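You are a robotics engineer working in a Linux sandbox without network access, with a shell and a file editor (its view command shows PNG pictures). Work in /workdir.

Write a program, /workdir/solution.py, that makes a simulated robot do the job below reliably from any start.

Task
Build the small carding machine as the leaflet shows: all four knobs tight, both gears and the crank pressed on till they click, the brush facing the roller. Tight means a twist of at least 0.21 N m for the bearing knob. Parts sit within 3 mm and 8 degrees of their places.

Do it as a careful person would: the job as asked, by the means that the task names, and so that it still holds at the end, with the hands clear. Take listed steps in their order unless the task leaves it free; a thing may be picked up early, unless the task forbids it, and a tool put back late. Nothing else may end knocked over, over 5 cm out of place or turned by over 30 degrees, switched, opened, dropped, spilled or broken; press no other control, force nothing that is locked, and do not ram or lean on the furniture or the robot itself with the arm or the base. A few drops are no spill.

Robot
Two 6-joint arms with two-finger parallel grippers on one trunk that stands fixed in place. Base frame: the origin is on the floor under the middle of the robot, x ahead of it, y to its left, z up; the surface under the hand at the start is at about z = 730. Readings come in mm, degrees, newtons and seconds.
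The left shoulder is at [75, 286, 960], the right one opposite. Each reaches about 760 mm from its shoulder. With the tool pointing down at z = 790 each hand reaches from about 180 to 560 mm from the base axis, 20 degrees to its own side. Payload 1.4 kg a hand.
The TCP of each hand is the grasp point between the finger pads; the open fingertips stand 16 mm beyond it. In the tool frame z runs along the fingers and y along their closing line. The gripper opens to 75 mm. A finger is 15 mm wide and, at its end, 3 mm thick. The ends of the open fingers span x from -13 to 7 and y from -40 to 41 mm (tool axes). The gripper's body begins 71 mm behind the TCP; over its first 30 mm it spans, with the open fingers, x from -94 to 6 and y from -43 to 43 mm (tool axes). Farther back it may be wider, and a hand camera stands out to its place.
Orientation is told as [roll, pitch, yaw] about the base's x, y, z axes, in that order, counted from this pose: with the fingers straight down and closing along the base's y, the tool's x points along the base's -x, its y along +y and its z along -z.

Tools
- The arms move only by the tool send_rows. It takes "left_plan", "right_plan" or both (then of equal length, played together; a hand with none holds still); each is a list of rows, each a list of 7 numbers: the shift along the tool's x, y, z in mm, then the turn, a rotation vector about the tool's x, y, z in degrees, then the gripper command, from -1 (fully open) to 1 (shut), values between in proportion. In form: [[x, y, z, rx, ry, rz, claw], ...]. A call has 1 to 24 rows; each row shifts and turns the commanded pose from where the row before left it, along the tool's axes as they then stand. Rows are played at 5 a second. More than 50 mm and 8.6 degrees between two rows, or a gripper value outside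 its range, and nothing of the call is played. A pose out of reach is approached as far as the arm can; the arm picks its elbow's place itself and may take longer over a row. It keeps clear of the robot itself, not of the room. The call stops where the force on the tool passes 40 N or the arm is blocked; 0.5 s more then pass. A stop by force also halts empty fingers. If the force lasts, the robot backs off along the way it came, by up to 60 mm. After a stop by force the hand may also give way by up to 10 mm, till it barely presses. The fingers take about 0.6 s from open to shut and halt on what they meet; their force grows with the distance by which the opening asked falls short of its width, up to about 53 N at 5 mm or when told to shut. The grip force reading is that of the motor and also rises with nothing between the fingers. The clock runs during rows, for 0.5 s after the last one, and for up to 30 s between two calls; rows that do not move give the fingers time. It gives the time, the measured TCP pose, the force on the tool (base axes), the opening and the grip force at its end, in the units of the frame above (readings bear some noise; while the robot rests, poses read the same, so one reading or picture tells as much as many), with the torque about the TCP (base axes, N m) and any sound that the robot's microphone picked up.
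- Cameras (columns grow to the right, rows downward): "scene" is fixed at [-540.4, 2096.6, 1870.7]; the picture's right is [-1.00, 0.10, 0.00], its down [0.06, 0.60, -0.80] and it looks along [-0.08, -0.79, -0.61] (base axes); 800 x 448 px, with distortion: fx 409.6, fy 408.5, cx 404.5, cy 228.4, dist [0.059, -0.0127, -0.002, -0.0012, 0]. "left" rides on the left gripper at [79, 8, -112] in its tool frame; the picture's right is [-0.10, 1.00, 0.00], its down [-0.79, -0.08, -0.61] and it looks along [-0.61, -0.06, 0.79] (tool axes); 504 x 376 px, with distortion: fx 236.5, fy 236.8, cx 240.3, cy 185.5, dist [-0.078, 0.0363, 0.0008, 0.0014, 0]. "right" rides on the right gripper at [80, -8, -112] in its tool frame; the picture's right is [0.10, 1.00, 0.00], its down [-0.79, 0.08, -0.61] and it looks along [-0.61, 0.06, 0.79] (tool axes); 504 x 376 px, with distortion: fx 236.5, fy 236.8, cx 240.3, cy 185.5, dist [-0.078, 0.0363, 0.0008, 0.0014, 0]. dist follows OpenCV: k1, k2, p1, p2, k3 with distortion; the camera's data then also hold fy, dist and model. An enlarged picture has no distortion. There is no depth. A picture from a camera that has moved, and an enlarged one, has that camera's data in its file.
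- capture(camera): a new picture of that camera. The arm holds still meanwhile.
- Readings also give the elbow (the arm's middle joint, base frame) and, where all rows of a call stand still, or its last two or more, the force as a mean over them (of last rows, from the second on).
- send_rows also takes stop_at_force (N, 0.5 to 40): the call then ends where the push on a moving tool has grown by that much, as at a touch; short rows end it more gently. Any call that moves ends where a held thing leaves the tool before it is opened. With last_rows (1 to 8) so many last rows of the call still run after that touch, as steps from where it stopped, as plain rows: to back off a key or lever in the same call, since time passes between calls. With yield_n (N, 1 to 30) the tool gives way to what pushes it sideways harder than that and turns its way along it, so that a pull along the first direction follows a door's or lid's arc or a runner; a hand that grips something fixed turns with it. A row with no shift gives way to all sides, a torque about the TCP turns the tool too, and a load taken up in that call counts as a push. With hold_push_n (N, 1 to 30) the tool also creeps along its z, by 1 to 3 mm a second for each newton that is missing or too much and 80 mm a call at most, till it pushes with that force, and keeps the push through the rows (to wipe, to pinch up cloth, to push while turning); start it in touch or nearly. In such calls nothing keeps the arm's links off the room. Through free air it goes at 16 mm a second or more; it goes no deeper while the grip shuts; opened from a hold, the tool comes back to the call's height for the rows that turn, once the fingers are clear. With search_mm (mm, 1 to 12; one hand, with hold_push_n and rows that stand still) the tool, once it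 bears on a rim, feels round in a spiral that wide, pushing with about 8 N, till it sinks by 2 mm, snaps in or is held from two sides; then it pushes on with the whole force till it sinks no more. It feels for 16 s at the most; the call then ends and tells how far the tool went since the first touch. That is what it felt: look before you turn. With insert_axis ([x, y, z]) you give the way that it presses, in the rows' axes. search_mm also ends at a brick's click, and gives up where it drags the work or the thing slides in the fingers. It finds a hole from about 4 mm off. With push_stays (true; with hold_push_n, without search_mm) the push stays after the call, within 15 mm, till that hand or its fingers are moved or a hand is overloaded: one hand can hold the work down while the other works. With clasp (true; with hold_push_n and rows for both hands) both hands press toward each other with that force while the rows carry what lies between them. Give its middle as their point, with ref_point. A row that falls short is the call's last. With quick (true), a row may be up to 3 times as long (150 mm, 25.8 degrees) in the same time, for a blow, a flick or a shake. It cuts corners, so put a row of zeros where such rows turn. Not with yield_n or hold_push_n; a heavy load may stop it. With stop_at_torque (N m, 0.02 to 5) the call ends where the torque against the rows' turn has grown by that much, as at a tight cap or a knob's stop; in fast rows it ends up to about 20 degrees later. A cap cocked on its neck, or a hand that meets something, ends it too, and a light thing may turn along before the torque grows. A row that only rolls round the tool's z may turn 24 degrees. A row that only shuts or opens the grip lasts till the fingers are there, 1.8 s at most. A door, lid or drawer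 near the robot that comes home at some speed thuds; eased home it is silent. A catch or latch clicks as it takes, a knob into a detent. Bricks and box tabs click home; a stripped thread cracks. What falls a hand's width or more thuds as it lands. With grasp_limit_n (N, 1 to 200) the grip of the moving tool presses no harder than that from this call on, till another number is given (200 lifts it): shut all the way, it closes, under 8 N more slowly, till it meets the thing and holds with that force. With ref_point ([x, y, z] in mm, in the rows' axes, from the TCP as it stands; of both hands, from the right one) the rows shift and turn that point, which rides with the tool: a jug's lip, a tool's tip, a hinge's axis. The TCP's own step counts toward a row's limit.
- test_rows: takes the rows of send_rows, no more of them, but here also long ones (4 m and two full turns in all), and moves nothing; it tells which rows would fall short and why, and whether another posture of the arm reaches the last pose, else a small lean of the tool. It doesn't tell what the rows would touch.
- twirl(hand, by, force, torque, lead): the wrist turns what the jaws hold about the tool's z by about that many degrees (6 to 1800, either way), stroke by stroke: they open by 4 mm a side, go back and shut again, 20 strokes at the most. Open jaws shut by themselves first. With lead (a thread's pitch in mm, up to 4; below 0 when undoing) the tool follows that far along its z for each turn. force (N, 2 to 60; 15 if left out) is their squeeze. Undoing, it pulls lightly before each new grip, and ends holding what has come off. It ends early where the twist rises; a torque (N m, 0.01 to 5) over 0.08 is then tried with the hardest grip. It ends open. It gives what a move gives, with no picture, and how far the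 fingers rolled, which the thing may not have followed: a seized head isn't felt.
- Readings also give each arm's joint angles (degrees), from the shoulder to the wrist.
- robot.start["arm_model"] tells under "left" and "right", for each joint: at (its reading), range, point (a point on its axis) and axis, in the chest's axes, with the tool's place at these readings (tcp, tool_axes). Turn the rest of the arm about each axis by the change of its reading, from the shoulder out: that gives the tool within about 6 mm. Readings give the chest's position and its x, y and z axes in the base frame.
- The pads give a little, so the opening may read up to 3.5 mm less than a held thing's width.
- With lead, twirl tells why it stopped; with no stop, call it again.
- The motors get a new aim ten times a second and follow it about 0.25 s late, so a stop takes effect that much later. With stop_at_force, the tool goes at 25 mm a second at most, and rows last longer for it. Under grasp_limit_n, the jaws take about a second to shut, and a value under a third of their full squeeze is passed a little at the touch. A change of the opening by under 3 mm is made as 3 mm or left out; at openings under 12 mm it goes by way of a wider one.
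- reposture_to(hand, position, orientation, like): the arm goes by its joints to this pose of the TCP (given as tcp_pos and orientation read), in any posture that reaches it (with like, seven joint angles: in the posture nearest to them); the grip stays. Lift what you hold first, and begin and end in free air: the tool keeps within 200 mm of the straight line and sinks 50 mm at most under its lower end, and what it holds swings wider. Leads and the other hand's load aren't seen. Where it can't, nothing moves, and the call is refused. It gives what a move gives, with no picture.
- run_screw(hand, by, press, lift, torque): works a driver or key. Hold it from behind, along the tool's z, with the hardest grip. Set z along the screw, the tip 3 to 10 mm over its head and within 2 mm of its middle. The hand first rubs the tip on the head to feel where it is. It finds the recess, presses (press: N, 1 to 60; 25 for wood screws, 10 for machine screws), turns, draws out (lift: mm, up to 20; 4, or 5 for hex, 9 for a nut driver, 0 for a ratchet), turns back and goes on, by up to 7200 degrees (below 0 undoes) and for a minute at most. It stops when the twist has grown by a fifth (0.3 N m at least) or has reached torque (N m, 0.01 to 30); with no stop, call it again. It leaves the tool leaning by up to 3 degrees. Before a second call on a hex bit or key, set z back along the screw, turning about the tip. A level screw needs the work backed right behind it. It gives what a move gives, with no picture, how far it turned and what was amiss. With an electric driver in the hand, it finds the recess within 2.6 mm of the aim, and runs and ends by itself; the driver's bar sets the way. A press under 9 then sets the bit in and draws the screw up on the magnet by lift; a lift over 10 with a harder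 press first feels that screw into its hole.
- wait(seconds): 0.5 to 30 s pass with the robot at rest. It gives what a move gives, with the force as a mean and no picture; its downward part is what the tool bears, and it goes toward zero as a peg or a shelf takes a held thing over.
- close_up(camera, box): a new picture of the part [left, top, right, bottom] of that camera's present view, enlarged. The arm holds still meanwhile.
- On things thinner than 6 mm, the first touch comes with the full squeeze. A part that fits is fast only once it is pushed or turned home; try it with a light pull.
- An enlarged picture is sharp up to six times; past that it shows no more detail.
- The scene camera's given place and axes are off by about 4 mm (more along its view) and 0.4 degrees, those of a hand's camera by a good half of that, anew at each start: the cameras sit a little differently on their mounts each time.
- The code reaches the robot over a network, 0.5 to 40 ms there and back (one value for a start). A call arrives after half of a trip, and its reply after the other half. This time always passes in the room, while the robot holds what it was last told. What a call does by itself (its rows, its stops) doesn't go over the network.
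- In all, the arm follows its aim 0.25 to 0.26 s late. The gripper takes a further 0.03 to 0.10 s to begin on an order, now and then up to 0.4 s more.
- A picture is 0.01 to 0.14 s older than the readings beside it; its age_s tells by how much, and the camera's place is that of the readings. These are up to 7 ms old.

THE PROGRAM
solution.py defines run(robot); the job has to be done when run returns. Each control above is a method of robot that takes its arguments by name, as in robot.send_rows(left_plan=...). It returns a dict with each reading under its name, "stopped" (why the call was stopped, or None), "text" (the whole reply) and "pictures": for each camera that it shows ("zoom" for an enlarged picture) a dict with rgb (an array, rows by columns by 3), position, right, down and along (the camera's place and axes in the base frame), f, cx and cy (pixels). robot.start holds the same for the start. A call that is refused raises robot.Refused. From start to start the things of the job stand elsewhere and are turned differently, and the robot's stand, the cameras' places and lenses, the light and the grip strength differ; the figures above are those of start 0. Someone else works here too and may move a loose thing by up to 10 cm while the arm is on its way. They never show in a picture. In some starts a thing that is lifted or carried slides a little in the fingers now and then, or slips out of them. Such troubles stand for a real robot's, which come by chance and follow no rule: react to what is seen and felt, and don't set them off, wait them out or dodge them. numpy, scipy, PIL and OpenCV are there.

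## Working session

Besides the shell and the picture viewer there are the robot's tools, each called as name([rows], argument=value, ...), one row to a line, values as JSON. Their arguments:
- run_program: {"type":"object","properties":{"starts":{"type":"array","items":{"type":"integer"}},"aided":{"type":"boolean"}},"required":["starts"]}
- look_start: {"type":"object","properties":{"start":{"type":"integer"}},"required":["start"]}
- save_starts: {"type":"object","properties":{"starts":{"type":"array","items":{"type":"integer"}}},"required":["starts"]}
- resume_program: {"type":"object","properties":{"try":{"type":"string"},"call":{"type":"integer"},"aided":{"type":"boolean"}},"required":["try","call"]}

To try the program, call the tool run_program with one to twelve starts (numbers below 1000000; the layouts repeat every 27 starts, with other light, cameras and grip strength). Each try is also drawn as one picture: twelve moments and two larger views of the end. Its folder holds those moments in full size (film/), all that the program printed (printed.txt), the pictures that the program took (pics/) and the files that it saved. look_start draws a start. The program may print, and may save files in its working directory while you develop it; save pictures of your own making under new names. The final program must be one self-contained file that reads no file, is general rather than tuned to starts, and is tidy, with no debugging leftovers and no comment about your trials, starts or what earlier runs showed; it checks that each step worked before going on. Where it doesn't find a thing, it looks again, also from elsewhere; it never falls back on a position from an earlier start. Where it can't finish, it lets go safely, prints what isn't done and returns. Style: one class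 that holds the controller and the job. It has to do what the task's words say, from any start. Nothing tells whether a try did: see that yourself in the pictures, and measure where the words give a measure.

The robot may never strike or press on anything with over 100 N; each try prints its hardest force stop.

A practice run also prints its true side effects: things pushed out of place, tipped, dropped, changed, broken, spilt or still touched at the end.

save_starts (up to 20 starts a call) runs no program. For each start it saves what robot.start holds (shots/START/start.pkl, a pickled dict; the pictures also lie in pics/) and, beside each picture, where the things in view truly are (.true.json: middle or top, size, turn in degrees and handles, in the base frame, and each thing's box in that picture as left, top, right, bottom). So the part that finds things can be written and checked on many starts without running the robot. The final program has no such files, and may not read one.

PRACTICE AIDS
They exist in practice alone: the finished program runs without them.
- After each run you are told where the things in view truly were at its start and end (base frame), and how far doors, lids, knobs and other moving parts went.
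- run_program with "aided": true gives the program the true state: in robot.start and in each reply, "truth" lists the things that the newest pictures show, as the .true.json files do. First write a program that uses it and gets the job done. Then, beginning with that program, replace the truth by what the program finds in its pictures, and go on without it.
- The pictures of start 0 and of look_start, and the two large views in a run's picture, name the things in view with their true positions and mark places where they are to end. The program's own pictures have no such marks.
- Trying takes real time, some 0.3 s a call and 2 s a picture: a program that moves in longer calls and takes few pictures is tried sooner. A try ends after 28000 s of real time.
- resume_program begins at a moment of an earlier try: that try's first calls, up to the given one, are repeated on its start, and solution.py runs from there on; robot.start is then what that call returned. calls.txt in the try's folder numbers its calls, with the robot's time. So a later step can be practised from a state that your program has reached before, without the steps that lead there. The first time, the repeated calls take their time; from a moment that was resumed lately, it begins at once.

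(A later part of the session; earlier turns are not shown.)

```bash
cd /workdir; cat dev/src/c_kit.py dev/src/c_kit2.py dev/src/d_state.py
```

```text
# ---------------------------------------------------------------- the kit

def bench_shapes():
    """The board with its holders and what stands round it, from the middle of the board's top."""
    shapes = [
        box('board', (-165, 165), (-440, 440), mark(0)),
        box('bench', (-165, 165), (-440, 440), (-9, 0), sharp=0),
        box('bench', (-200, 600), (-570, 1000), (-45, -9), sharp=0),
        box('any', (198, 420), (-225, 238), (-9, 71), sharp=0),
        box('any', (206, 420), (-212, 212), (71, 130), sharp=0),
        box('any', (245, 420), (-212, 212), (130, 200), sharp=0),
        box('any', (290, 420), (-212, 212), (200, 340), sharp=0),
        box('any', (-900, 600), (-700, -620), (-700, 900), sharp=0),
        box('pale', (-66, -44), (-6, 16), (0, 52)),
        box('pale', (-70, -40), (-140, -110), (0, 26.5)),
        box('hole', (-61, -49), (-131, -119), mark(26.5)),
        box('pale', (-53.5, -28.5), (-297, -263), (0, 22)),
    ]
    shapes += [box('pale', x, (208, 300), (0, 27)) for x in ((-76.5, -71.5), (-58.5, -53.5))]
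    shapes += [box('pale', x, (-220.5, -180), (0, 9.5)) for x in ((-66.5, -61.5), (-48.5, -43.5))]
    for x, (y, z) in itertools.product(((44, 52), (128, 136)), ((257.5, 55), (-262.5, 25))):
        shapes.append(box('pale', x, (y - 14, y + 14), (0, z)))
        shapes += [box('pale', x, ends, (z, z + 6)) for ends in ((y - 14, y - 5.5), (y + 5.5, y + 14))]
    shapes += [rod('pale', 2, (-130, y), 7, (0, 8), sharp=0) for y in (-90, -140, -190, -240)]
    return shapes


def frame_shapes():
    """The machine's base, from the point on the board under the middle of its four studs."""
    shapes = [
        box('black', (-50, 50), (-148, 183), (0, 8), sharp=0),
        box('oak', (-52, 52), (-150, 185), (8, 22), fillet=2),
        box('oak', (-20, 20), (85, 160), (22, 48)),
        box('pale', (-14, 14), (-144, -116), (22, 62)),
        box('hole', (-6, 6), (-136, -124), mark(62)),
        box('pale', (34, 50), (164, 180), (22, 74)),
        rod('hole', 2, (42, 172), 2.4, mark(74)),
        box('label', mark(-49), (-131, -59), (38, 51)),
    ]
    shapes += [box('oak', (x - 9, x + 9), (-148, 124), (22, 66)) for x in (-40, 40)]
    shapes += [rod('steel', 2, at, 3, (66, 113), fillet=1.5) for at in itertools.product((-40, 40), (-108, 108))]
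    shapes += [rod('brass', 2, (0, y), 3.5, (48, 57), fillet=2) for y in (95, 150)]
    return shapes


def bar_shapes(stuff, height, notched):
    """A bearing block or cap from its middle, lying along y; notched is +1 for notches on top."""
    top = height / 2
    shapes = [box(stuff, (-9, 9), (-121, 121), (-top, top))]
    shapes += [rod('hole', 2, (0, y), 3.5, mark(z)) for y in (-108, 108) for z in (-top, top)]
    for y in (-40.5, 40.5):
        shapes.append(box(stuff, (-9, 9), (y - 5.4, y + 5.4), mark(notched * top), sharp=0.5))
        shapes += [rod(stuff, 0, (y, notched * top), 5.4, mark(x), sharp=0.5) for x in (-9, 9)]
    return shapes


def chute_shapes():
    shapes = [box('cream', (-26, 26), (-56, 56), (0, 6))]
    shapes += [box('cream', x, (-56, 56), (6, 20)) for x in ((-26, -22), (22, 26))]
    return shapes + [rod('hole', 2, (0, y), 3.9, mark(z)) for y in (-27.5, 27.5) for z in (0, 6)]


def roller_shapes(radius, tip):
    """A roller from the middle of its drum, with the long end of its axle toward -x."""
    return [rod('card', 0, (0, 0), radius + 4, (-24, 24), sharp=0), rod('pale', 0, (0, 0), radius, (-27, 27), fillet=1.5),
            rod('brass', 0, (0, 0), 12.8, mark(-27)), rod('steel', 0, (0, 0), 5, (-54, 52)),
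            rod('steel', 0, (0, 0), 3.5, (-tip, -54), fillet=1)]


def gear_shapes(radius):
    shapes = [rod('yellow', 0, (0, 0), radius, (-5, 5), sharp=0.3)]
    for x in (-5, 5):
        shapes += [rod('brass', 0, (0, 0), 7.8, mark(x), sharp=0.5), rod('hole', 0, (0, 0), 4.6, mark(1.02 * x))]
    return shapes


def crank_shapes():
    """The crank from the middle of its hub, with the arm up and the handle toward -x."""
    return [rod('black', 0, (0, 0), 11.5, (-6, 6)), box('black', (-4.5, 3), (-6.7, 6.7), (0, 62), fillet=1.5),
            rod('pale', 0, (0, 55.5), 8.2, (-42.5, -5), fillet=5, sharp=0.6)]


def knob_shapes():
    return [rod('brass', 2, (0, 0), 7.3, (0, 21)), rod('black', 2, (0, 0), 14, (21, 33), fillet=1, sharp=0.5),
            rod('brass', 2, (0, 0), 6.6, mark(33)), rod('hole', 2, (0, 0), 3.9, mark(33.1))]


def washer_shapes():
    return [rod('brass', 2, (0, 0), 10.9, (0, 4))] + [rod('hole', 2, (0, 0), 4.1, mark(z)) for z in (0, 4)]


def pick_shapes():
    """The batt pick from the lower end of its handle."""
    return [rod('brown', 2, (0, 0), 7.1, (0, 54), fillet=4, sharp=0.6), rod('steel', 2, (0, 0), 1.5, (-50, 0))]


def brush_shapes():
    """The brush from the root of its peg, with the bristles toward +y."""
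    return [box('red', (-5.3, 5.3), (-5.3, 5.3), (-26, 0)), box('red', (-24, 24), (-8, 7.7), (0, 50), fillet=1.5),
            box('black', (-20.5, 20.5), (7.7, 31.5), (9, 30.5), sharp=0.3)]


MODELS = {
    'bench': make_model(bench_shapes()),
    'frame': make_model(frame_shapes()),
    'block': make_model(bar_shapes('pale', 16, 1), spin(1, [0, 90, 180, 270])),
    'cap': make_model(bar_shapes('brown', 14, -1), spin(1, [0, 90, 180, 270])),
    'chute': make_model(chute_shapes(), spin(1, [0, 180])),
    'small roller': make_model(roller_shapes(18, 65), spin(2, [0, 180])),
    'large roller': make_model(roller_shapes(48, 78), spin(2, [0, 180])),
    'washer': make_model(washer_shapes()),
    'knob': make_model(knob_shapes()),
    'large gear': make_model(gear_shapes(60.5)),
    'small gear': make_model(gear_shapes(22)),
    'crank': make_model(crank_shapes()),
    'pick': make_model(pick_shapes()),
    'brush': make_model(brush_shapes()),
}

TRUNK = make_model([rod('black', 2, (0, 0), 75, (0, 1800)), box('black', (-300, 173), (-440, 440), (794, 862)),
                    rod('black', 2, (60, 300), 64, (862, 1020)), rod('black', 2, (60, -300), 64, (862, 1020))])

BOARD_HEIGHT = 739
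FRAME_HOME = pose([95, -15, 0])

# Where the board's holders keep their parts.
HOLDERS = [('small roller', (90, -262.5, 29)), ('large roller', (90, 257.5, 59)), ('large gear', (-65, 253.3, 59.5)),
           ('small gear', (-55, -200.5, 20.5)), ('crank', (-41, -280, 11.5)), ('pick', (-55, 5, 52))]
LOOSE = ['chute', 'brush'] + 2 * ['block'] + 2 * ['cap'] + 4 * ['knob']
HOLDERS += [('washer', (-130, y, 8)) for y in (-90, -140, -190, -240)]



# ---------------------------------------------------------------- grips and seats

SPARE = 10  # by so much the fingers stand wider than the part before and after a grip
BACK_OFF = 32  # from so far behind the grip the hand comes in
HOVER = 12  # so far short of the first touch a part is lined up with its seat
KNOB_OPENING = 42  # the fingers swing back round a knob at this width
PITCH = 1.0
TWIST = 0.35  # N m at which a knob is left; it is tight from 0.21 on
FEEL = 2.5  # N with which a part feels for its seat
STRADDLE = 12  # the fingers' width when they press a part along an axle
HOLD_DOWN = 25  # N with which one hand holds the frame down while the other presses
PUSHES = (27, 33)  # N with which a part is pressed on, till it clicks
HANDOVER = 8  # what passing a part from hand to hand costs when grips are compared


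def pinch(spot, axis, width, depths, cost=0.0, both_ways=False):
    """Grips that close along a coordinate axis on a spot, from all round; depth is the spot's z in the tool."""
    square = np.roll(np.eye(3), axis - 1, 0)
    return [(pose(spot, square @ spin(1, pitch) @ spin(2, roll)) @ pose(-depth * Z), width, cost + 0.3 * (depth - depths[0]))
            for pitch in range(0, 360, 10) for roll in (0, 180)[:1 + both_ways] for depth in depths]


def make_grips(kind, turns, *pinches):
    """All grips on a part. Those that differ only by one of the part's own symmetries form a family."""
    model = MODELS[kind]
    tool, width, cost = map(np.array, zip(*itertools.chain(*pinches)))
    centres = carry(tool, hand_centres(width + 5))
    gap = distance(model, centres.reshape(-1, 3)).reshape(len(tool), -1) - HAND_SPHERES[:, 3]
    fits, count = np.flatnonzero(gap.min(1) > 1), len(turns)
    return SimpleNamespace(tool=(turns[:, None] @ tool[fits]).reshape(-1, 4, 4), width=np.tile(width[fits], count),
                           cost=np.tile(cost[fits], count), turns=turns)


def symmetries(axis, step, flip=None):
    """Turns about an axis, and also upside down about the point flip."""
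    turns = pose(R=spin(axis, np.arange(0, 360, step)))
    if flip is None:
        return turns
    return np.concatenate([turns, turns @ pose(flip, spin((axis + 1) % 3, 180)) @ inverse(pose(flip))])


def bar_grips(kind, height):
    places = [(0, 0, 18), (25, 0, 18), (55, 0, 18), (80, 0, 18), (0, 2, height), (65, 2, height), (88, 2, height)]
    return make_grips(kind, symmetries(2, 180), *[pinch((0, y, 0), axis, width, (11.5, 15), (y / 45) ** 2, True)
                                                  for y, axis, width in places])


def roller_grips(kind, radii, width, tip):
    return make_grips(kind, symmetries(0, 20), *[pinch((0, 0, r), 0, width, (8,), 0, True) for r in radii],
                      pinch((tip, 0, 0), 1, 7, (8,), 6))


GRIPS = {
    'block': bar_grips('block', 16),
    'cap': bar_grips('cap', 14),
    'chute': make_grips('chute', symmetries(2, 180), *[pinch((0, y, 13), 0, 52, (10,), y / 40, True) for y in (0, 22, 44)],
                        *[pinch((24, y, 15), 0, 4, (12,), 3, True) for y in (-25, 0, 25)]),
    'small roller': roller_grips('small roller', (13.5, 16), 60, -60),
    'large roller': roller_grips('large roller', (24, 36), 54, -66),
    'washer': make_grips('washer', symmetries(2, 20, 2 * Z), pinch((0, 0, 2), 1, 21.8, (11, 13, 15))),
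    'knob': make_grips('knob', symmetries(2, 15), pinch((0, 0, 27), 1, 28, (8, 12)), pinch((0, 0, 9), 1, 14.6, (10,), 4)),
    'large gear': make_grips('large gear', symmetries(0, 20, 0 * Z), pinch((0, 0, 36), 0, 10, (8,)), pinch((0, 0, 48), 0, 10, (8,), 1)),
    'small gear': make_grips('small gear', symmetries(0, 20, 0 * Z), pinch((0, 0, 0), 1, 43, (10, 13)), pinch((0, 0, 15), 0, 10, (10,))),
    'crank': make_grips('crank', symmetries(0, 360), pinch((0, 0, 0), 1, 23, (11, 13), 0, True), pinch((-1, 0, 32), 1, 13.4, (10,), 0, True),
                        pinch((-1, 0, 32), 0, 7.5, (8,), 1, True), *[pinch((x, 0, 55.5), axis, 16.4, (10,), 2, True) for x in (-20, -30) for axis in (1, 2)]),
    'pick': make_grips('pick', symmetries(2, 15), pinch((0, 0, 36), 1, 14.2, (6, 11)), pinch((0, 0, 16), 1, 14.2, (6, 11), 1)),
    'brush': make_grips('brush', symmetries(2, 360), *[pinch((0, 0, z), 0, 48, (8, 12), 0, True) for z in (14, 38)],
                        *[pinch((x, 0, 42), 1, 15.7, (10,), 2, True) for x in (-14, 0, 14)],
                        *[pinch((0, 0, -14), axis, 10.6, (10,), 3, True) for axis in (0, 1)]),
}


def seat(name, kind, place, entry, spots, way=Z, turn=np.eye(3), rest=0, axle=None):
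    """A part's place on the frame. Its spots meet the frame when it is still entry short of there, along way."""
    return SimpleNamespace(name=name, kind=kind, home=pose(place, turn), entry=entry, way=way, rest=rest, axle=axle,
                           spots=np.array(spots, float), part=None)


def leaflet():
    """The seats in the order in which they are filled."""
    rails = {'far': 40, 'near': -40}
    studs = {f'{rail} {end}': (x, y) for rail, x in rails.items() for end, y in (('left', 108), ('right', -108))}
    return [
        seat('feed chute', 'chute', (0, 122.5, 48), 9, [(0, -27.5, 0), (0, 27.5, 0)]),
        *[seat(f'{rail} block', 'block', (x, 0, 74), 47, [(0, -108, -8), (0, 108, -8)]) for rail, x in rails.items()],
        seat('large roller', 'large roller', (0, -40.5, 82), 6, [(-40, 0, -5), (40, 0, -5)]),
        seat('small roller', 'small roller', (0, 40.5, 82), 6, [(-40, 0, -5), (40, 0, -5)]),
        *[seat(f'{rail} cap', 'cap', (x, 0, 89), 31, [(0, -108, -7), (0, 108, -7)]) for rail, x in rails.items()],
        *[seat(f'{stud} washer', 'washer', (*at, 96), 17, [(0, 0, 0)]) for stud, at in studs.items()],
        *[seat(f'{stud} knob', 'knob', (*at, 100), 13, [(0, 0, 0)], rest=6) for stud, at in studs.items()],
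        seat('large gear', 'large gear', (-59, 40.5, 82), 10.5, [(5, 0, 0)], -X, rest=3.5, axle=4),
        seat('small gear', 'small gear', (-59, -40.5, 82), 24, [(5, 0, 0)], -X, rest=13, axle=3),
        seat('crank', 'crank', (-71, -40.5, 82), 13, [(6, 0, 0)], -X, spin(0, 180), rest=3.5, axle=3),
        seat('pick', 'pick', (42, 172, 74), 50, [(0, 0, -50)]),
        seat('brush', 'brush', (0, -130, 62), 26, [(0, 0, -26)]),
    ]
# ---------------------------------------------------------------- the controller and the job

# An arm's part of the filter state: joint offsets, joint play, joint flex per N m, arm mount, camera mount.
OFFSET, PLAY, FLEX, BASE, MOUNT = (slice(k, k + 6) for k in range(0, 30, 6))
PLAY_DOUBT = np.array([0.12, 0.08, 0.08, 0.13, 0.13, 0.15])
USUAL_FLEX = np.array([0, 0.05, 0.05, 0.5, 0.7, 0.7])
ARM_DOUBT = np.r_[[2.0] * 6, PLAY_DOUBT, 0.4 * USUAL_FLEX + 0.001, [3.0] * 3, [1.2] * 3, [1.6] * 3, [0.3] * 3]


TRIES = 6  # how often a seat is tried before the job is given up
FOUND = 0.55  # the share of its edges that must show for a thing to count as seen
SLIP = np.array([1.2, 0.15, 1.2, 0.4, 2.5, 0.4])  # how a held part may have moved in the fingers between two looks
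BUDGE = np.array([0.6, 0.6, 0, 0, 0, 0.15])  # how the frame may have moved after a touch


class Trouble(Exception):
    """A step did not go as planned."""


class CardingMachineBuilder:
    def __init__(self, robot):
        self.robot = robot
        self.reading = robot.start
        self.random = np.random.default_rng(0)
        self.things = []
        self.bench = self.frame = None
        self.seats = leaflet()
        self.clicks = 0
        self.cov = np.zeros((0, 0))
        self.arms = {}
        for hand in SIDE:
            lens = robot.start['pictures'][hand]
            read = self.read_pose(hand)
            self.arms[hand] = SimpleNamespace(
                slot=self.new_slot(ARM_DOUBT), errors=np.zeros(len(ARM_DOUBT)), lens=lens, gain=np.ones(3),
                mount=inverse(read) @ self.picture_pose(lens), aim=read, sag=np.zeros(6), claw=-1.0, load=None, width=0.0,
                joints=self.read_joints(hand))

    # ------------------------------------------------------------ what is believed

    def new_slot(self, doubt):
        start = len(self.cov)
        self.cov = np.pad(self.cov, (0, len(doubt)))
        self.cov[start:, start:] = np.diag(np.square(doubt))
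        return slice(start, len(self.cov))

    def add_thing(self, kind, parent, local, doubt):
        """Enter a thing that rides on parent: a thing, a hand's name, or None for the room."""
        thing = SimpleNamespace(kind=kind, model=MODELS[kind], parent=parent, local=local, slot=self.new_slot(doubt),
                                lost=False, checked=True, support=0.0, mass=0.0, evidence=0.0)
        self.things.append(thing)
        return thing

    def believe(self, thing, parent, local, doubt):
        """Replace what is known of a thing's place."""
        thing.parent, thing.local, thing.lost = parent, local, False
        self.cov[thing.slot] = self.cov[:, thing.slot] = 0
        self.loosen(thing, doubt)

    def loosen(self, thing, doubt, pivot=None):
        """Add doubt along and about the parent's axes; the turns are about the pivot or the thing's origin."""
        spread = np.diag(np.array(doubt, float))
        if pivot is not None:
            spread[:3, 3:] = np.cross(np.radians(spread[3:, 3:]), thing.local[:3, 3] - pivot).T
        self.cov[thing.slot, thing.slot] += spread @ spread.T

    def read_pose(self, hand):
        R = Rotation.from_euler('xyz', self.reading[hand + '_orientation'], degrees=True).as_matrix()
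        return pose(self.reading[hand + '_tcp_pos'], R @ DOWN)

    def read_joints(self, hand):
        return np.delete(self.reading[hand + '_joint angles'], 2)

    def opening(self, hand):
        return self.reading[hand + '_width']

    @staticmethod
    def picture_pose(picture):
        u, _, vt = np.linalg.svd(np.column_stack([picture['right'], picture['down'], picture['along']]))
        return pose(picture['position'], u @ vt)

    def joint_error(self, hand, q):
        errors = self.arms[hand].errors
        return errors[OFFSET] + errors[PLAY] + (USUAL_FLEX + errors[FLEX]) * weight_torques(hand, q)

    def base_error(self, hand):
        shoulder = pose(SHOULDER * [1, SIDE[hand], 1])
        return nudged(shoulder, self.arms[hand].errors[BASE]) @ inverse(shoulder)

    def tool_at(self, hand, q):
        return self.base_error(hand) @ forward(hand, q)[0]

    def joints_for(self, hand, tools):
        """True joint angles for true tool poses, and the room that is left, also to what the robot reads."""
        q, room = backward(hand, inverse(self.base_error(hand)) @ tools)
        return q, np.minimum(room, slack(q - self.arms[hand].errors[OFFSET]))

    def joints(self, hand):
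        q = self.read_joints(hand)
        return q + self.joint_error(hand, q)

    def where(self, what):
        """The true pose of a thing or of a hand's tool."""
        if what is None:
            return np.eye(4)
        if isinstance(what, str):
            read, true = forward(what, [self.read_joints(what), self.joints(what)])[0]
            return self.base_error(what) @ true @ inverse(read) @ self.read_pose(what)
        return self.where(what.parent) @ what.local

    def sensitivity(self, what):
        """How a thing or a tool moves with each entry of the filter state, as twists."""
        M = np.zeros((6, len(self.cov)))
        if isinstance(what, str):
            _, points, axes = forward(what, self.joints(what))
            each = np.radians(np.c_[np.cross(points, axes), axes]).T
            flex = each * weight_torques(what, self.read_joints(what))
            M[:, self.arms[what].slot] = np.c_[each, each, flex, twists(points[0]), np.zeros((6, 6))]
        elif what is not None:
            parent = self.where(what.parent)
            M = self.sensitivity(what.parent)
            M[:, what.slot] = twists((parent @ what.local)[:3, 3], parent[:3, :3])
        return M

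    def camera(self, hand):
        arm = self.arms[hand]
        return self.where(hand) @ nudged(arm.mount, arm.errors[MOUNT])

    def camera_sensitivity(self, hand):
        M = self.sensitivity(hand)
        M[:, self.arms[hand].slot][:, MOUNT] = twists(self.camera(hand)[:3, 3], self.where(hand)[:3, :3])
        return M

    def correct(self, change):
        for arm in self.arms.values():
            arm.errors = arm.errors + change[arm.slot]
        for thing in self.things:
            if change[thing.slot].any():
                thing.local = nudged(thing.local, change[thing.slot])

    def snapshot(self):
        return self.cov.copy(), [a.errors for a in self.arms.values()], [t.local for t in self.things]

    def restore(self, snapshot):
        self.cov = snapshot[0].copy()
        for arm, errors in zip(self.arms.values(), snapshot[1]):
            arm.errors = errors
        for thing, local in zip(self.things, snapshot[2]):
            thing.local = local

    def take_reading(self, reply):
        """Keep a move's readings. What was learned of a joint's play fades as that joint turns."""
        self.reading = reply
        self.clicks += 'snap' in reply.get('heard', '')
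        for hand, arm in self.arms.items():
            q = self.read_joints(hand)
            travel = np.abs(q - arm.joints)
            keep = np.exp(-travel / 6 - travel.max() / 30)
            arm.joints = q
            play = np.arange(len(self.cov))[arm.slot][PLAY]
            arm.errors = arm.errors.copy()
            arm.errors[PLAY] *= keep
            self.cov[play] *= keep[:, None]
            self.cov[:, play] *= keep
            self.cov[play, play] += (1 - keep ** 2) * PLAY_DOUBT ** 2
```

```bash
cd /workdir; cat dev/src/e_vision.py
```

```text
    # ------------------------------------------------------------ seeing

    def prepare_view(self, hand, picture):
        """A picture with its colours balanced, and a mask of what the hands cover."""
        rgb = (picture['rgb'] * self.arms[hand].gain).astype(np.float32)
        view = SimpleNamespace(hand=hand, rgb=rgb, f=picture['f'], blurred={}, on_bench=None,
                               centre=np.array([picture['cx'], picture['cy']]), size=np.array(rgb.shape[1::-1]))
        view.covered = np.zeros(rgb.shape[:2], np.uint8)
        to_camera = inverse(self.camera(hand))
        for owner in SIDE:
            pieces = [carry(to_camera @ self.where(owner), p) for p in hand_outline(self.opening(owner))]
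            if owner != hand:
                centres, radii = self.arm_shape(owner, self.joints(owner))
                ring = spin(2, np.arange(0, 360, 45)) @ X
                pieces += [c + 1.1 * r * ring for c, r in zip(carry(to_camera, centres), radii) if c[2] > r > 10]
            for piece in pieces:
                if piece[:, 2].max() > 10:
                    corners = self.project(view, np.maximum(piece, [-np.inf, -np.inf, 10]))
                    cv2.fillConvexPoly(view.covered, cv2.convexHull(corners.astype(np.int32)), 1)
        view.covered = cv2.dilate(view.covered, np.ones((5, 5), np.uint8))
        return view

    def balance(self, hand, picture):
        """Set a camera's colour gains by the green of the board."""
        tone = tones(picture['rgb'])
        green = (tone[..., 1] < 0) & (tone[..., 2] - tone[..., 1] > 0.12) & (np.abs(tone[..., 0] - 4.55) < 0.55)
        if green.mean() > 0.02:
            self.arms[hand].gain = BOARD_COLOUR / np.median(picture['rgb'][green], axis=0)

    def keep(self, view):
        """Tie a view to the bench, so that it stays of use when the arm has moved on."""
        view.on_bench = inverse(self.where(self.bench)) @ self.camera(view.hand)
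        return view

    def eye(self, view):
        return self.camera(view.hand) if view.on_bench is None else self.where(self.bench) @ view.on_bench

    @staticmethod
    def project(view, points):
        return view.f * points[..., :2] / np.maximum(points[..., 2:], 1) + view.centre

    @staticmethod
    def in_view(view, pixels):
        inside = ((pixels > 2) & (pixels < view.size - 3)).all(-1)
        column, row = np.moveaxis(np.where(inside[..., None], pixels, 0).astype(int), -1, 0)
        return inside & (view.covered[row, column] == 0)

    def first_hits(self, origin, rays, own=None, own_shapes=None, without=()):
        """How far along each ray the known things are met, and the stuff met there."""
        depth, stuff = cast(TRUNK, origin, rays).min(1), np.full(len(rays), STUFF['any'])
        ways = unit(rays)
        for thing in self.things:
            if thing.lost or any(thing is t for t in without):
                continue
            T, model = self.where(thing), thing.model
            middle = carry(T, [model.centre])[0] - origin
            near = np.flatnonzero(middle @ middle - (ways @ middle) ** 2 < model.extent @ model.extent)
            if len(near):
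                enter = cast(model, (origin - T[:3, 3]) @ T[:3, :3], rays[near] @ T[:3, :3])
                if thing is own:
                    enter[np.arange(len(near)), own_shapes[near]] = np.inf
                first = enter.min(1)
                nearer = first < depth[near]
                depth[near[nearer]] = first[nearer]
                stuff[near[nearer]] = model.stuff[enter.argmin(1)[nearer]]
        return depth, stuff

    def outline(self, view, thing, spacing):
        """Points along the edges of a thing that the view should show, about spacing pixels apart."""
        camera, T, edges = self.eye(view), self.where(thing), thing.model.edges
        relative = inverse(camera) @ T
        point = carry(relative, edges['point'])
        pixel = self.project(view, point)
        stride = np.maximum(spacing * point[:, 2] / view.f / edges['step'], 1)
        chosen = (point[:, 2] > 25) & ((edges['place'] + stride / 2) % stride < 1)
        chosen &= (np.abs(pixel - view.size / 2) < view.size).all(1)
        if not chosen.any():
            return None
        point, e = point[chosen], {name: column[chosen] for name, column in edges.items()}
        tangent, first, second = (e[name] @ relative[:3, :3].T for name in ('tangent', 'first', 'second'))
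        sight = unit(point)
        outward = unit(np.cross(tangent, sight))
        outward *= np.where((outward * (first + second)).sum(1) < 0, -1, 1)[:, None]
        facing = -np.stack([(first * sight).sum(1), (second * sight).sum(1)])
        limb, flat = length(first) == 0, e['radius'] == 0
        crease = (facing.min(0) > 0.08) & ~flat
        graze = np.where(limb, np.minimum(e['radius'] / length(point), 1), 0)[:, None]
        point = point + e['radius'][:, None] * np.where(crease[:, None], unit(first + second), outward - graze * sight)
        pixel = self.project(view, point)
        shown = (limb | flat | (facing.max(0) > 0.03)) & self.in_view(view, pixel)
        shown &= length(np.cross(tangent, sight)) > 0.15
        if not shown.any():
            return None
        point, tangent, outward, pixel, crease = (v[shown] for v in (point, tangent, outward, pixel, crease))
        e = {name: column[shown] for name, column in e.items()}
        scale = view.f / point[:, 2]
        beside = point + outward * (2 / scale + 0.2)[:, None]
        depth, behind = self.first_hits(camera[:3, 3], beside @ camera[:3, :3].T, thing, e['shape'])
        shown = (1 - depth) * length(point) < np.where(e['radius'] == 0, 0.6, 1.5) + 4 / scale
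        way = unit(self.project(view, point + 0.1 * tangent) - pixel)
        normal = way[:, ::-1] * [1, -1]
        normal *= np.sign(((self.project(view, beside) - pixel) * normal).sum(1))[:, None]
        gradient = np.c_[normal, -(normal * point[:, :2]).sum(1) / point[:, 2]] * scale[:, None] @ camera[:3, :3].T
        inner = thing.model.stuff[e['shape']]
        outer = np.where(crease, inner, behind)
        contrast = length((STUFF_TONES[inner] - STUFF_TONES[outer]).mean(1) * [1, 1.5, 1.5])
        found = dict(pixel=pixel, normal=normal, scale=scale, inner=inner, outer=outer, edge=e['edge'], shape=e['shape'], point=carry(camera, point),
                     sharp=e['sharp'], worth=np.minimum(e['sharp'] + 0.3, 1) * np.clip(0.25 + contrast, 0, 1),
                     lever=np.c_[gradient, np.cross(carry(camera, point), gradient)])
        return SimpleNamespace(**{name: v[shown] for name, v in found.items()}) if shown.sum() > 2 else None

    @staticmethod
    def edge_profiles(view, line, step):
        """How much the picture looks like each expected edge, at 41 places across it."""
        if step not in view.blurred:
            view.blurred[step] = cv2.GaussianBlur(view.rgb, (0, 0), max(0.6 * step, 0.5))
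        across = np.arange(-24, 25)[:, None] * step * line.normal[:, None]
        colours = 0
        for aside in (-1.5, 0, 1.5):
            at = (line.pixel + aside * max(step, 1) * line.normal[:, ::-1] * [1, -1])[:, None] + across
            at = at.astype(np.float32)
            colours = colours + cv2.remap(view.blurred[step], at[..., 0], at[..., 1], cv2.INTER_LINEAR,
                                          borderMode=cv2.BORDER_REPLICATE) / 3
        fine = step < 1
        slope = length(gaussian_filter1d(np.sqrt(colours + 8), 1.7 if fine else 1, axis=1, order=1))[:, 4:-4]
        slope *= 2 if fine else 1
        reach = 4 if fine else 2
        tone = tones(colours)
        inner = np.exp(-mismatch(tone[:, 4 - reach:45 - reach], line.inner[:, None]).min(-1) / 16)
        outer = np.exp(-mismatch(tone[:, 4 + reach:45 + reach], line.outer[:, None]).min(-1) / 16)
        likeness = slope ** 2 / (slope ** 2 + 0.3 ** 2) * (0.1 + 0.9 * inner) * (0.3 + 0.7 * outer)
        peak = np.zeros(slope.shape, bool)
        peak[:, 1:-1] = (slope[:, 1:-1] > slope[:, :-2]) & (slope[:, 1:-1] >= slope[:, 2:])
        peak &= slope > 0.4 * maximum_filter1d(slope, 9, axis=1)
        before, after = np.roll(slope, 1, 1), np.roll(slope, -1, 1)
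        between = 0.5 * (before - after) / np.minimum(before - 2 * slope + after, -1e-6)
        return likeness * peak, (np.arange(-20, 21) + np.clip(between, -0.5, 0.5)) * step

    def gather(self, views, things, spacing):
        """The outlines of things in views, each with the pixels it moves by per entry of the state."""
        lines = []
        for view in views:
            seeing = self.camera_sensitivity(view.hand) if view.on_bench is None else self.sensitivity(self.bench)
            for thing in things:
                line = self.outline(view, thing, spacing)
                if line:
                    line.view, line.thing = view, thing
                    line.J = line.lever @ (self.sensitivity(thing) - seeing)
                    lines.append(line)
        return lines

    def rough_fit(self, lines, step, start):
        """The change of state, among those the filter finds plausible, that lays most edges on the picture's."""
        J, worth = (np.concatenate([getattr(line, name) for line in lines]) for name in ('J', 'worth'))
        likeness = np.concatenate([self.edge_profiles(line.view, line, step)[0] for line in lines])
        used = np.flatnonzero(J.any(0))
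        values, vectors = np.linalg.eigh(self.cov[np.ix_(used, used)])
        root = vectors * np.sqrt(np.maximum(values, 0))
        moves = J[:, used] @ root
        power, ways = np.linalg.eigh(moves.T @ moves / len(J))
        power, ways = np.sqrt(np.maximum(power[-10:], 1e-9)) / step, ways[:, -10:]
        moves = moves @ ways / step
        origin = ways.T @ np.linalg.lstsq(root, start[used], rcond=1e-6)[0]
        best, rows = np.zeros((1, len(power))), 41 * np.arange(len(J))
        for spread, blur in ((9, 3), (4, 2.5), (2.5, 2), (1.5, 1.5), (1, 1.2), (0.6, 1), (0.3, 1)):
            score = gaussian_filter1d(likeness, blur, axis=1, mode='constant') * 2.5 * blur
            score = np.minimum(score, 1)
            score = (score - score.mean(1, keepdims=True)) * worth[:, None]
            score[:, [0, -1]] = 0
            jitter = self.random.normal(size=(400, len(power))) * np.minimum(spread / power, 0.35 * np.sqrt(spread))
            tries = np.r_[best, best[self.random.integers(len(best), size=400)] + jitter]
            places = np.clip(np.rint(tries @ moves.T).astype(int) + 20, 0, 40)
            merit = score.ravel()[rows + places].sum(1) - 0.004 * worth.sum() * ((tries + origin) ** 2).sum(1)
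            best = tries[np.argsort(-merit)[:25]]
        change = np.zeros(len(self.cov))
        change[used] = root @ ways @ best[0]
        return change

    def fine_fit(self, lines, start, widths):
        """Least squares on the nearest edges. Gives the change of state and the information gained."""
        J, sharp, scale = (np.concatenate([getattr(line, name) for line in lines]) for name in ('J', 'sharp', 'scale'))
        likeness, place = map(np.concatenate, zip(*[self.edge_profiles(line.view, line, 0.5) for line in lines]))
        edge = np.concatenate([1000 * k + line.edge for k, line in enumerate(lines)])
        owner = edge // 1000
        change, rows, used = np.zeros(len(self.cov)), np.arange(len(J)), np.flatnonzero(J.any(0))
        flaw = (0.3 ** 2 + (0.15 * scale) ** 2) / sharp ** 2
        trust = np.ones(len(lines))
        for width in widths:
            tolerance = np.sqrt(width ** 2 + flaw)[:, None]
            fit = likeness * np.exp(-0.5 * ((place - (J @ change)[:, None]) / tolerance) ** 2)
            nearest = fit.argmax(1)
            hit = fit[rows, nearest]
            for k, line in enumerate(lines):
                found = np.minimum(hit[owner == k] / 0.5, 1)
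                line.mass, line.hits = line.worth.sum(), line.worth @ found
                line.evidence = (line.worth / (1 + np.bincount(line.edge)[line.edge] / 8)) @ (found - 0.4)
                trust[k] = np.clip((line.hits / line.mass - 0.25) / 0.2, 0.02, 1)
            hit = np.minimum(hit / 0.5, 1) ** 2 * trust[owner]
            weight = hit / (0.5 ** 2 + (1 + np.bincount(edge, hit)[edge] / 3) * flaw)
            weighted = J[:, used].T * weight
            information = weighted @ J[:, used]
            pull = weighted @ place[rows, nearest] + information @ start[used]
            gain = self.cov[:, used] @ np.linalg.inv(np.eye(len(used)) + information @ self.cov[np.ix_(used, used)])
            change = gain @ pull - start
        return change, gain @ information @ self.cov[used]

    def match(self, views, things):
        """Fit things to views together. Gives the share of their edges that was found, and how many were due."""
        lines = self.gather(views, things, 12)
        if not lines:
            return 0.0, 0.0
        J = np.concatenate([line.J for line in lines])
        spread = np.percentile(np.sqrt(((J @ self.cov) * J).sum(1)), 80)
        total = np.zeros(len(self.cov))
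        steps = [s for s in (8, 4, 2, 1) if spread > 3.5 * s] + [0.5] * int(spread > 1.5)
        for step in steps:
            change = self.rough_fit(lines, step, total)
            self.correct(change)
            total += change
            lines = self.gather(views, things, 9) or lines
        for widths in ((2.5, 2, 1.5), (1.5, 1, 1)):
            lines = self.gather(views, things, 5) or lines
            change, learned = self.fine_fit(lines, total, widths)
            self.correct(change)
            total += change
        self.cov = self.cov - (learned + learned.T) / 2
        for thing in things:
            own = [line for line in lines if line.thing is thing]
            thing.mass = sum(line.mass for line in own)
            thing.support = sum(line.hits for line in own) / max(thing.mass, 1e-9)
            thing.evidence = sum(line.evidence for line in own)
        mass = sum(line.mass for line in lines)
        return sum(line.hits for line in lines) / mass, mass

    def doubt(self, thing):
        """How far (mm) a thing's outline may be off on its parent."""
        variance = np.diag(self.cov)[thing.slot]
        return np.sqrt(variance[:3].sum() + variance[3:].sum() * np.radians(length(thing.model.extent)) ** 2 / 3)

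    def with_riders(self, thing):
        """A thing, and the parts that are mounted on it."""
        return [thing] + [place.part for place in self.seats if place.part and place.part.parent is thing]

    def absorb(self, views):
        """Update all beliefs by new views: first on what is well known, then thing by thing."""
        present = [t for t in self.things if not t.lost]
        for thing in present:
            thing.support = thing.mass = 0.0
        vague = [self.with_riders(t) for t in present
                 if isinstance(t.parent, str) or t.parent is not None and self.doubt(t) > 3]
        firm = [t for t in present if not any(t is other for group in vague for other in group)]
        for group in [firm] + vague:
            before = self.snapshot()
            support, mass = self.match(views, group)
            if support < 0.45 or mass < 5:
                self.restore(before)
```

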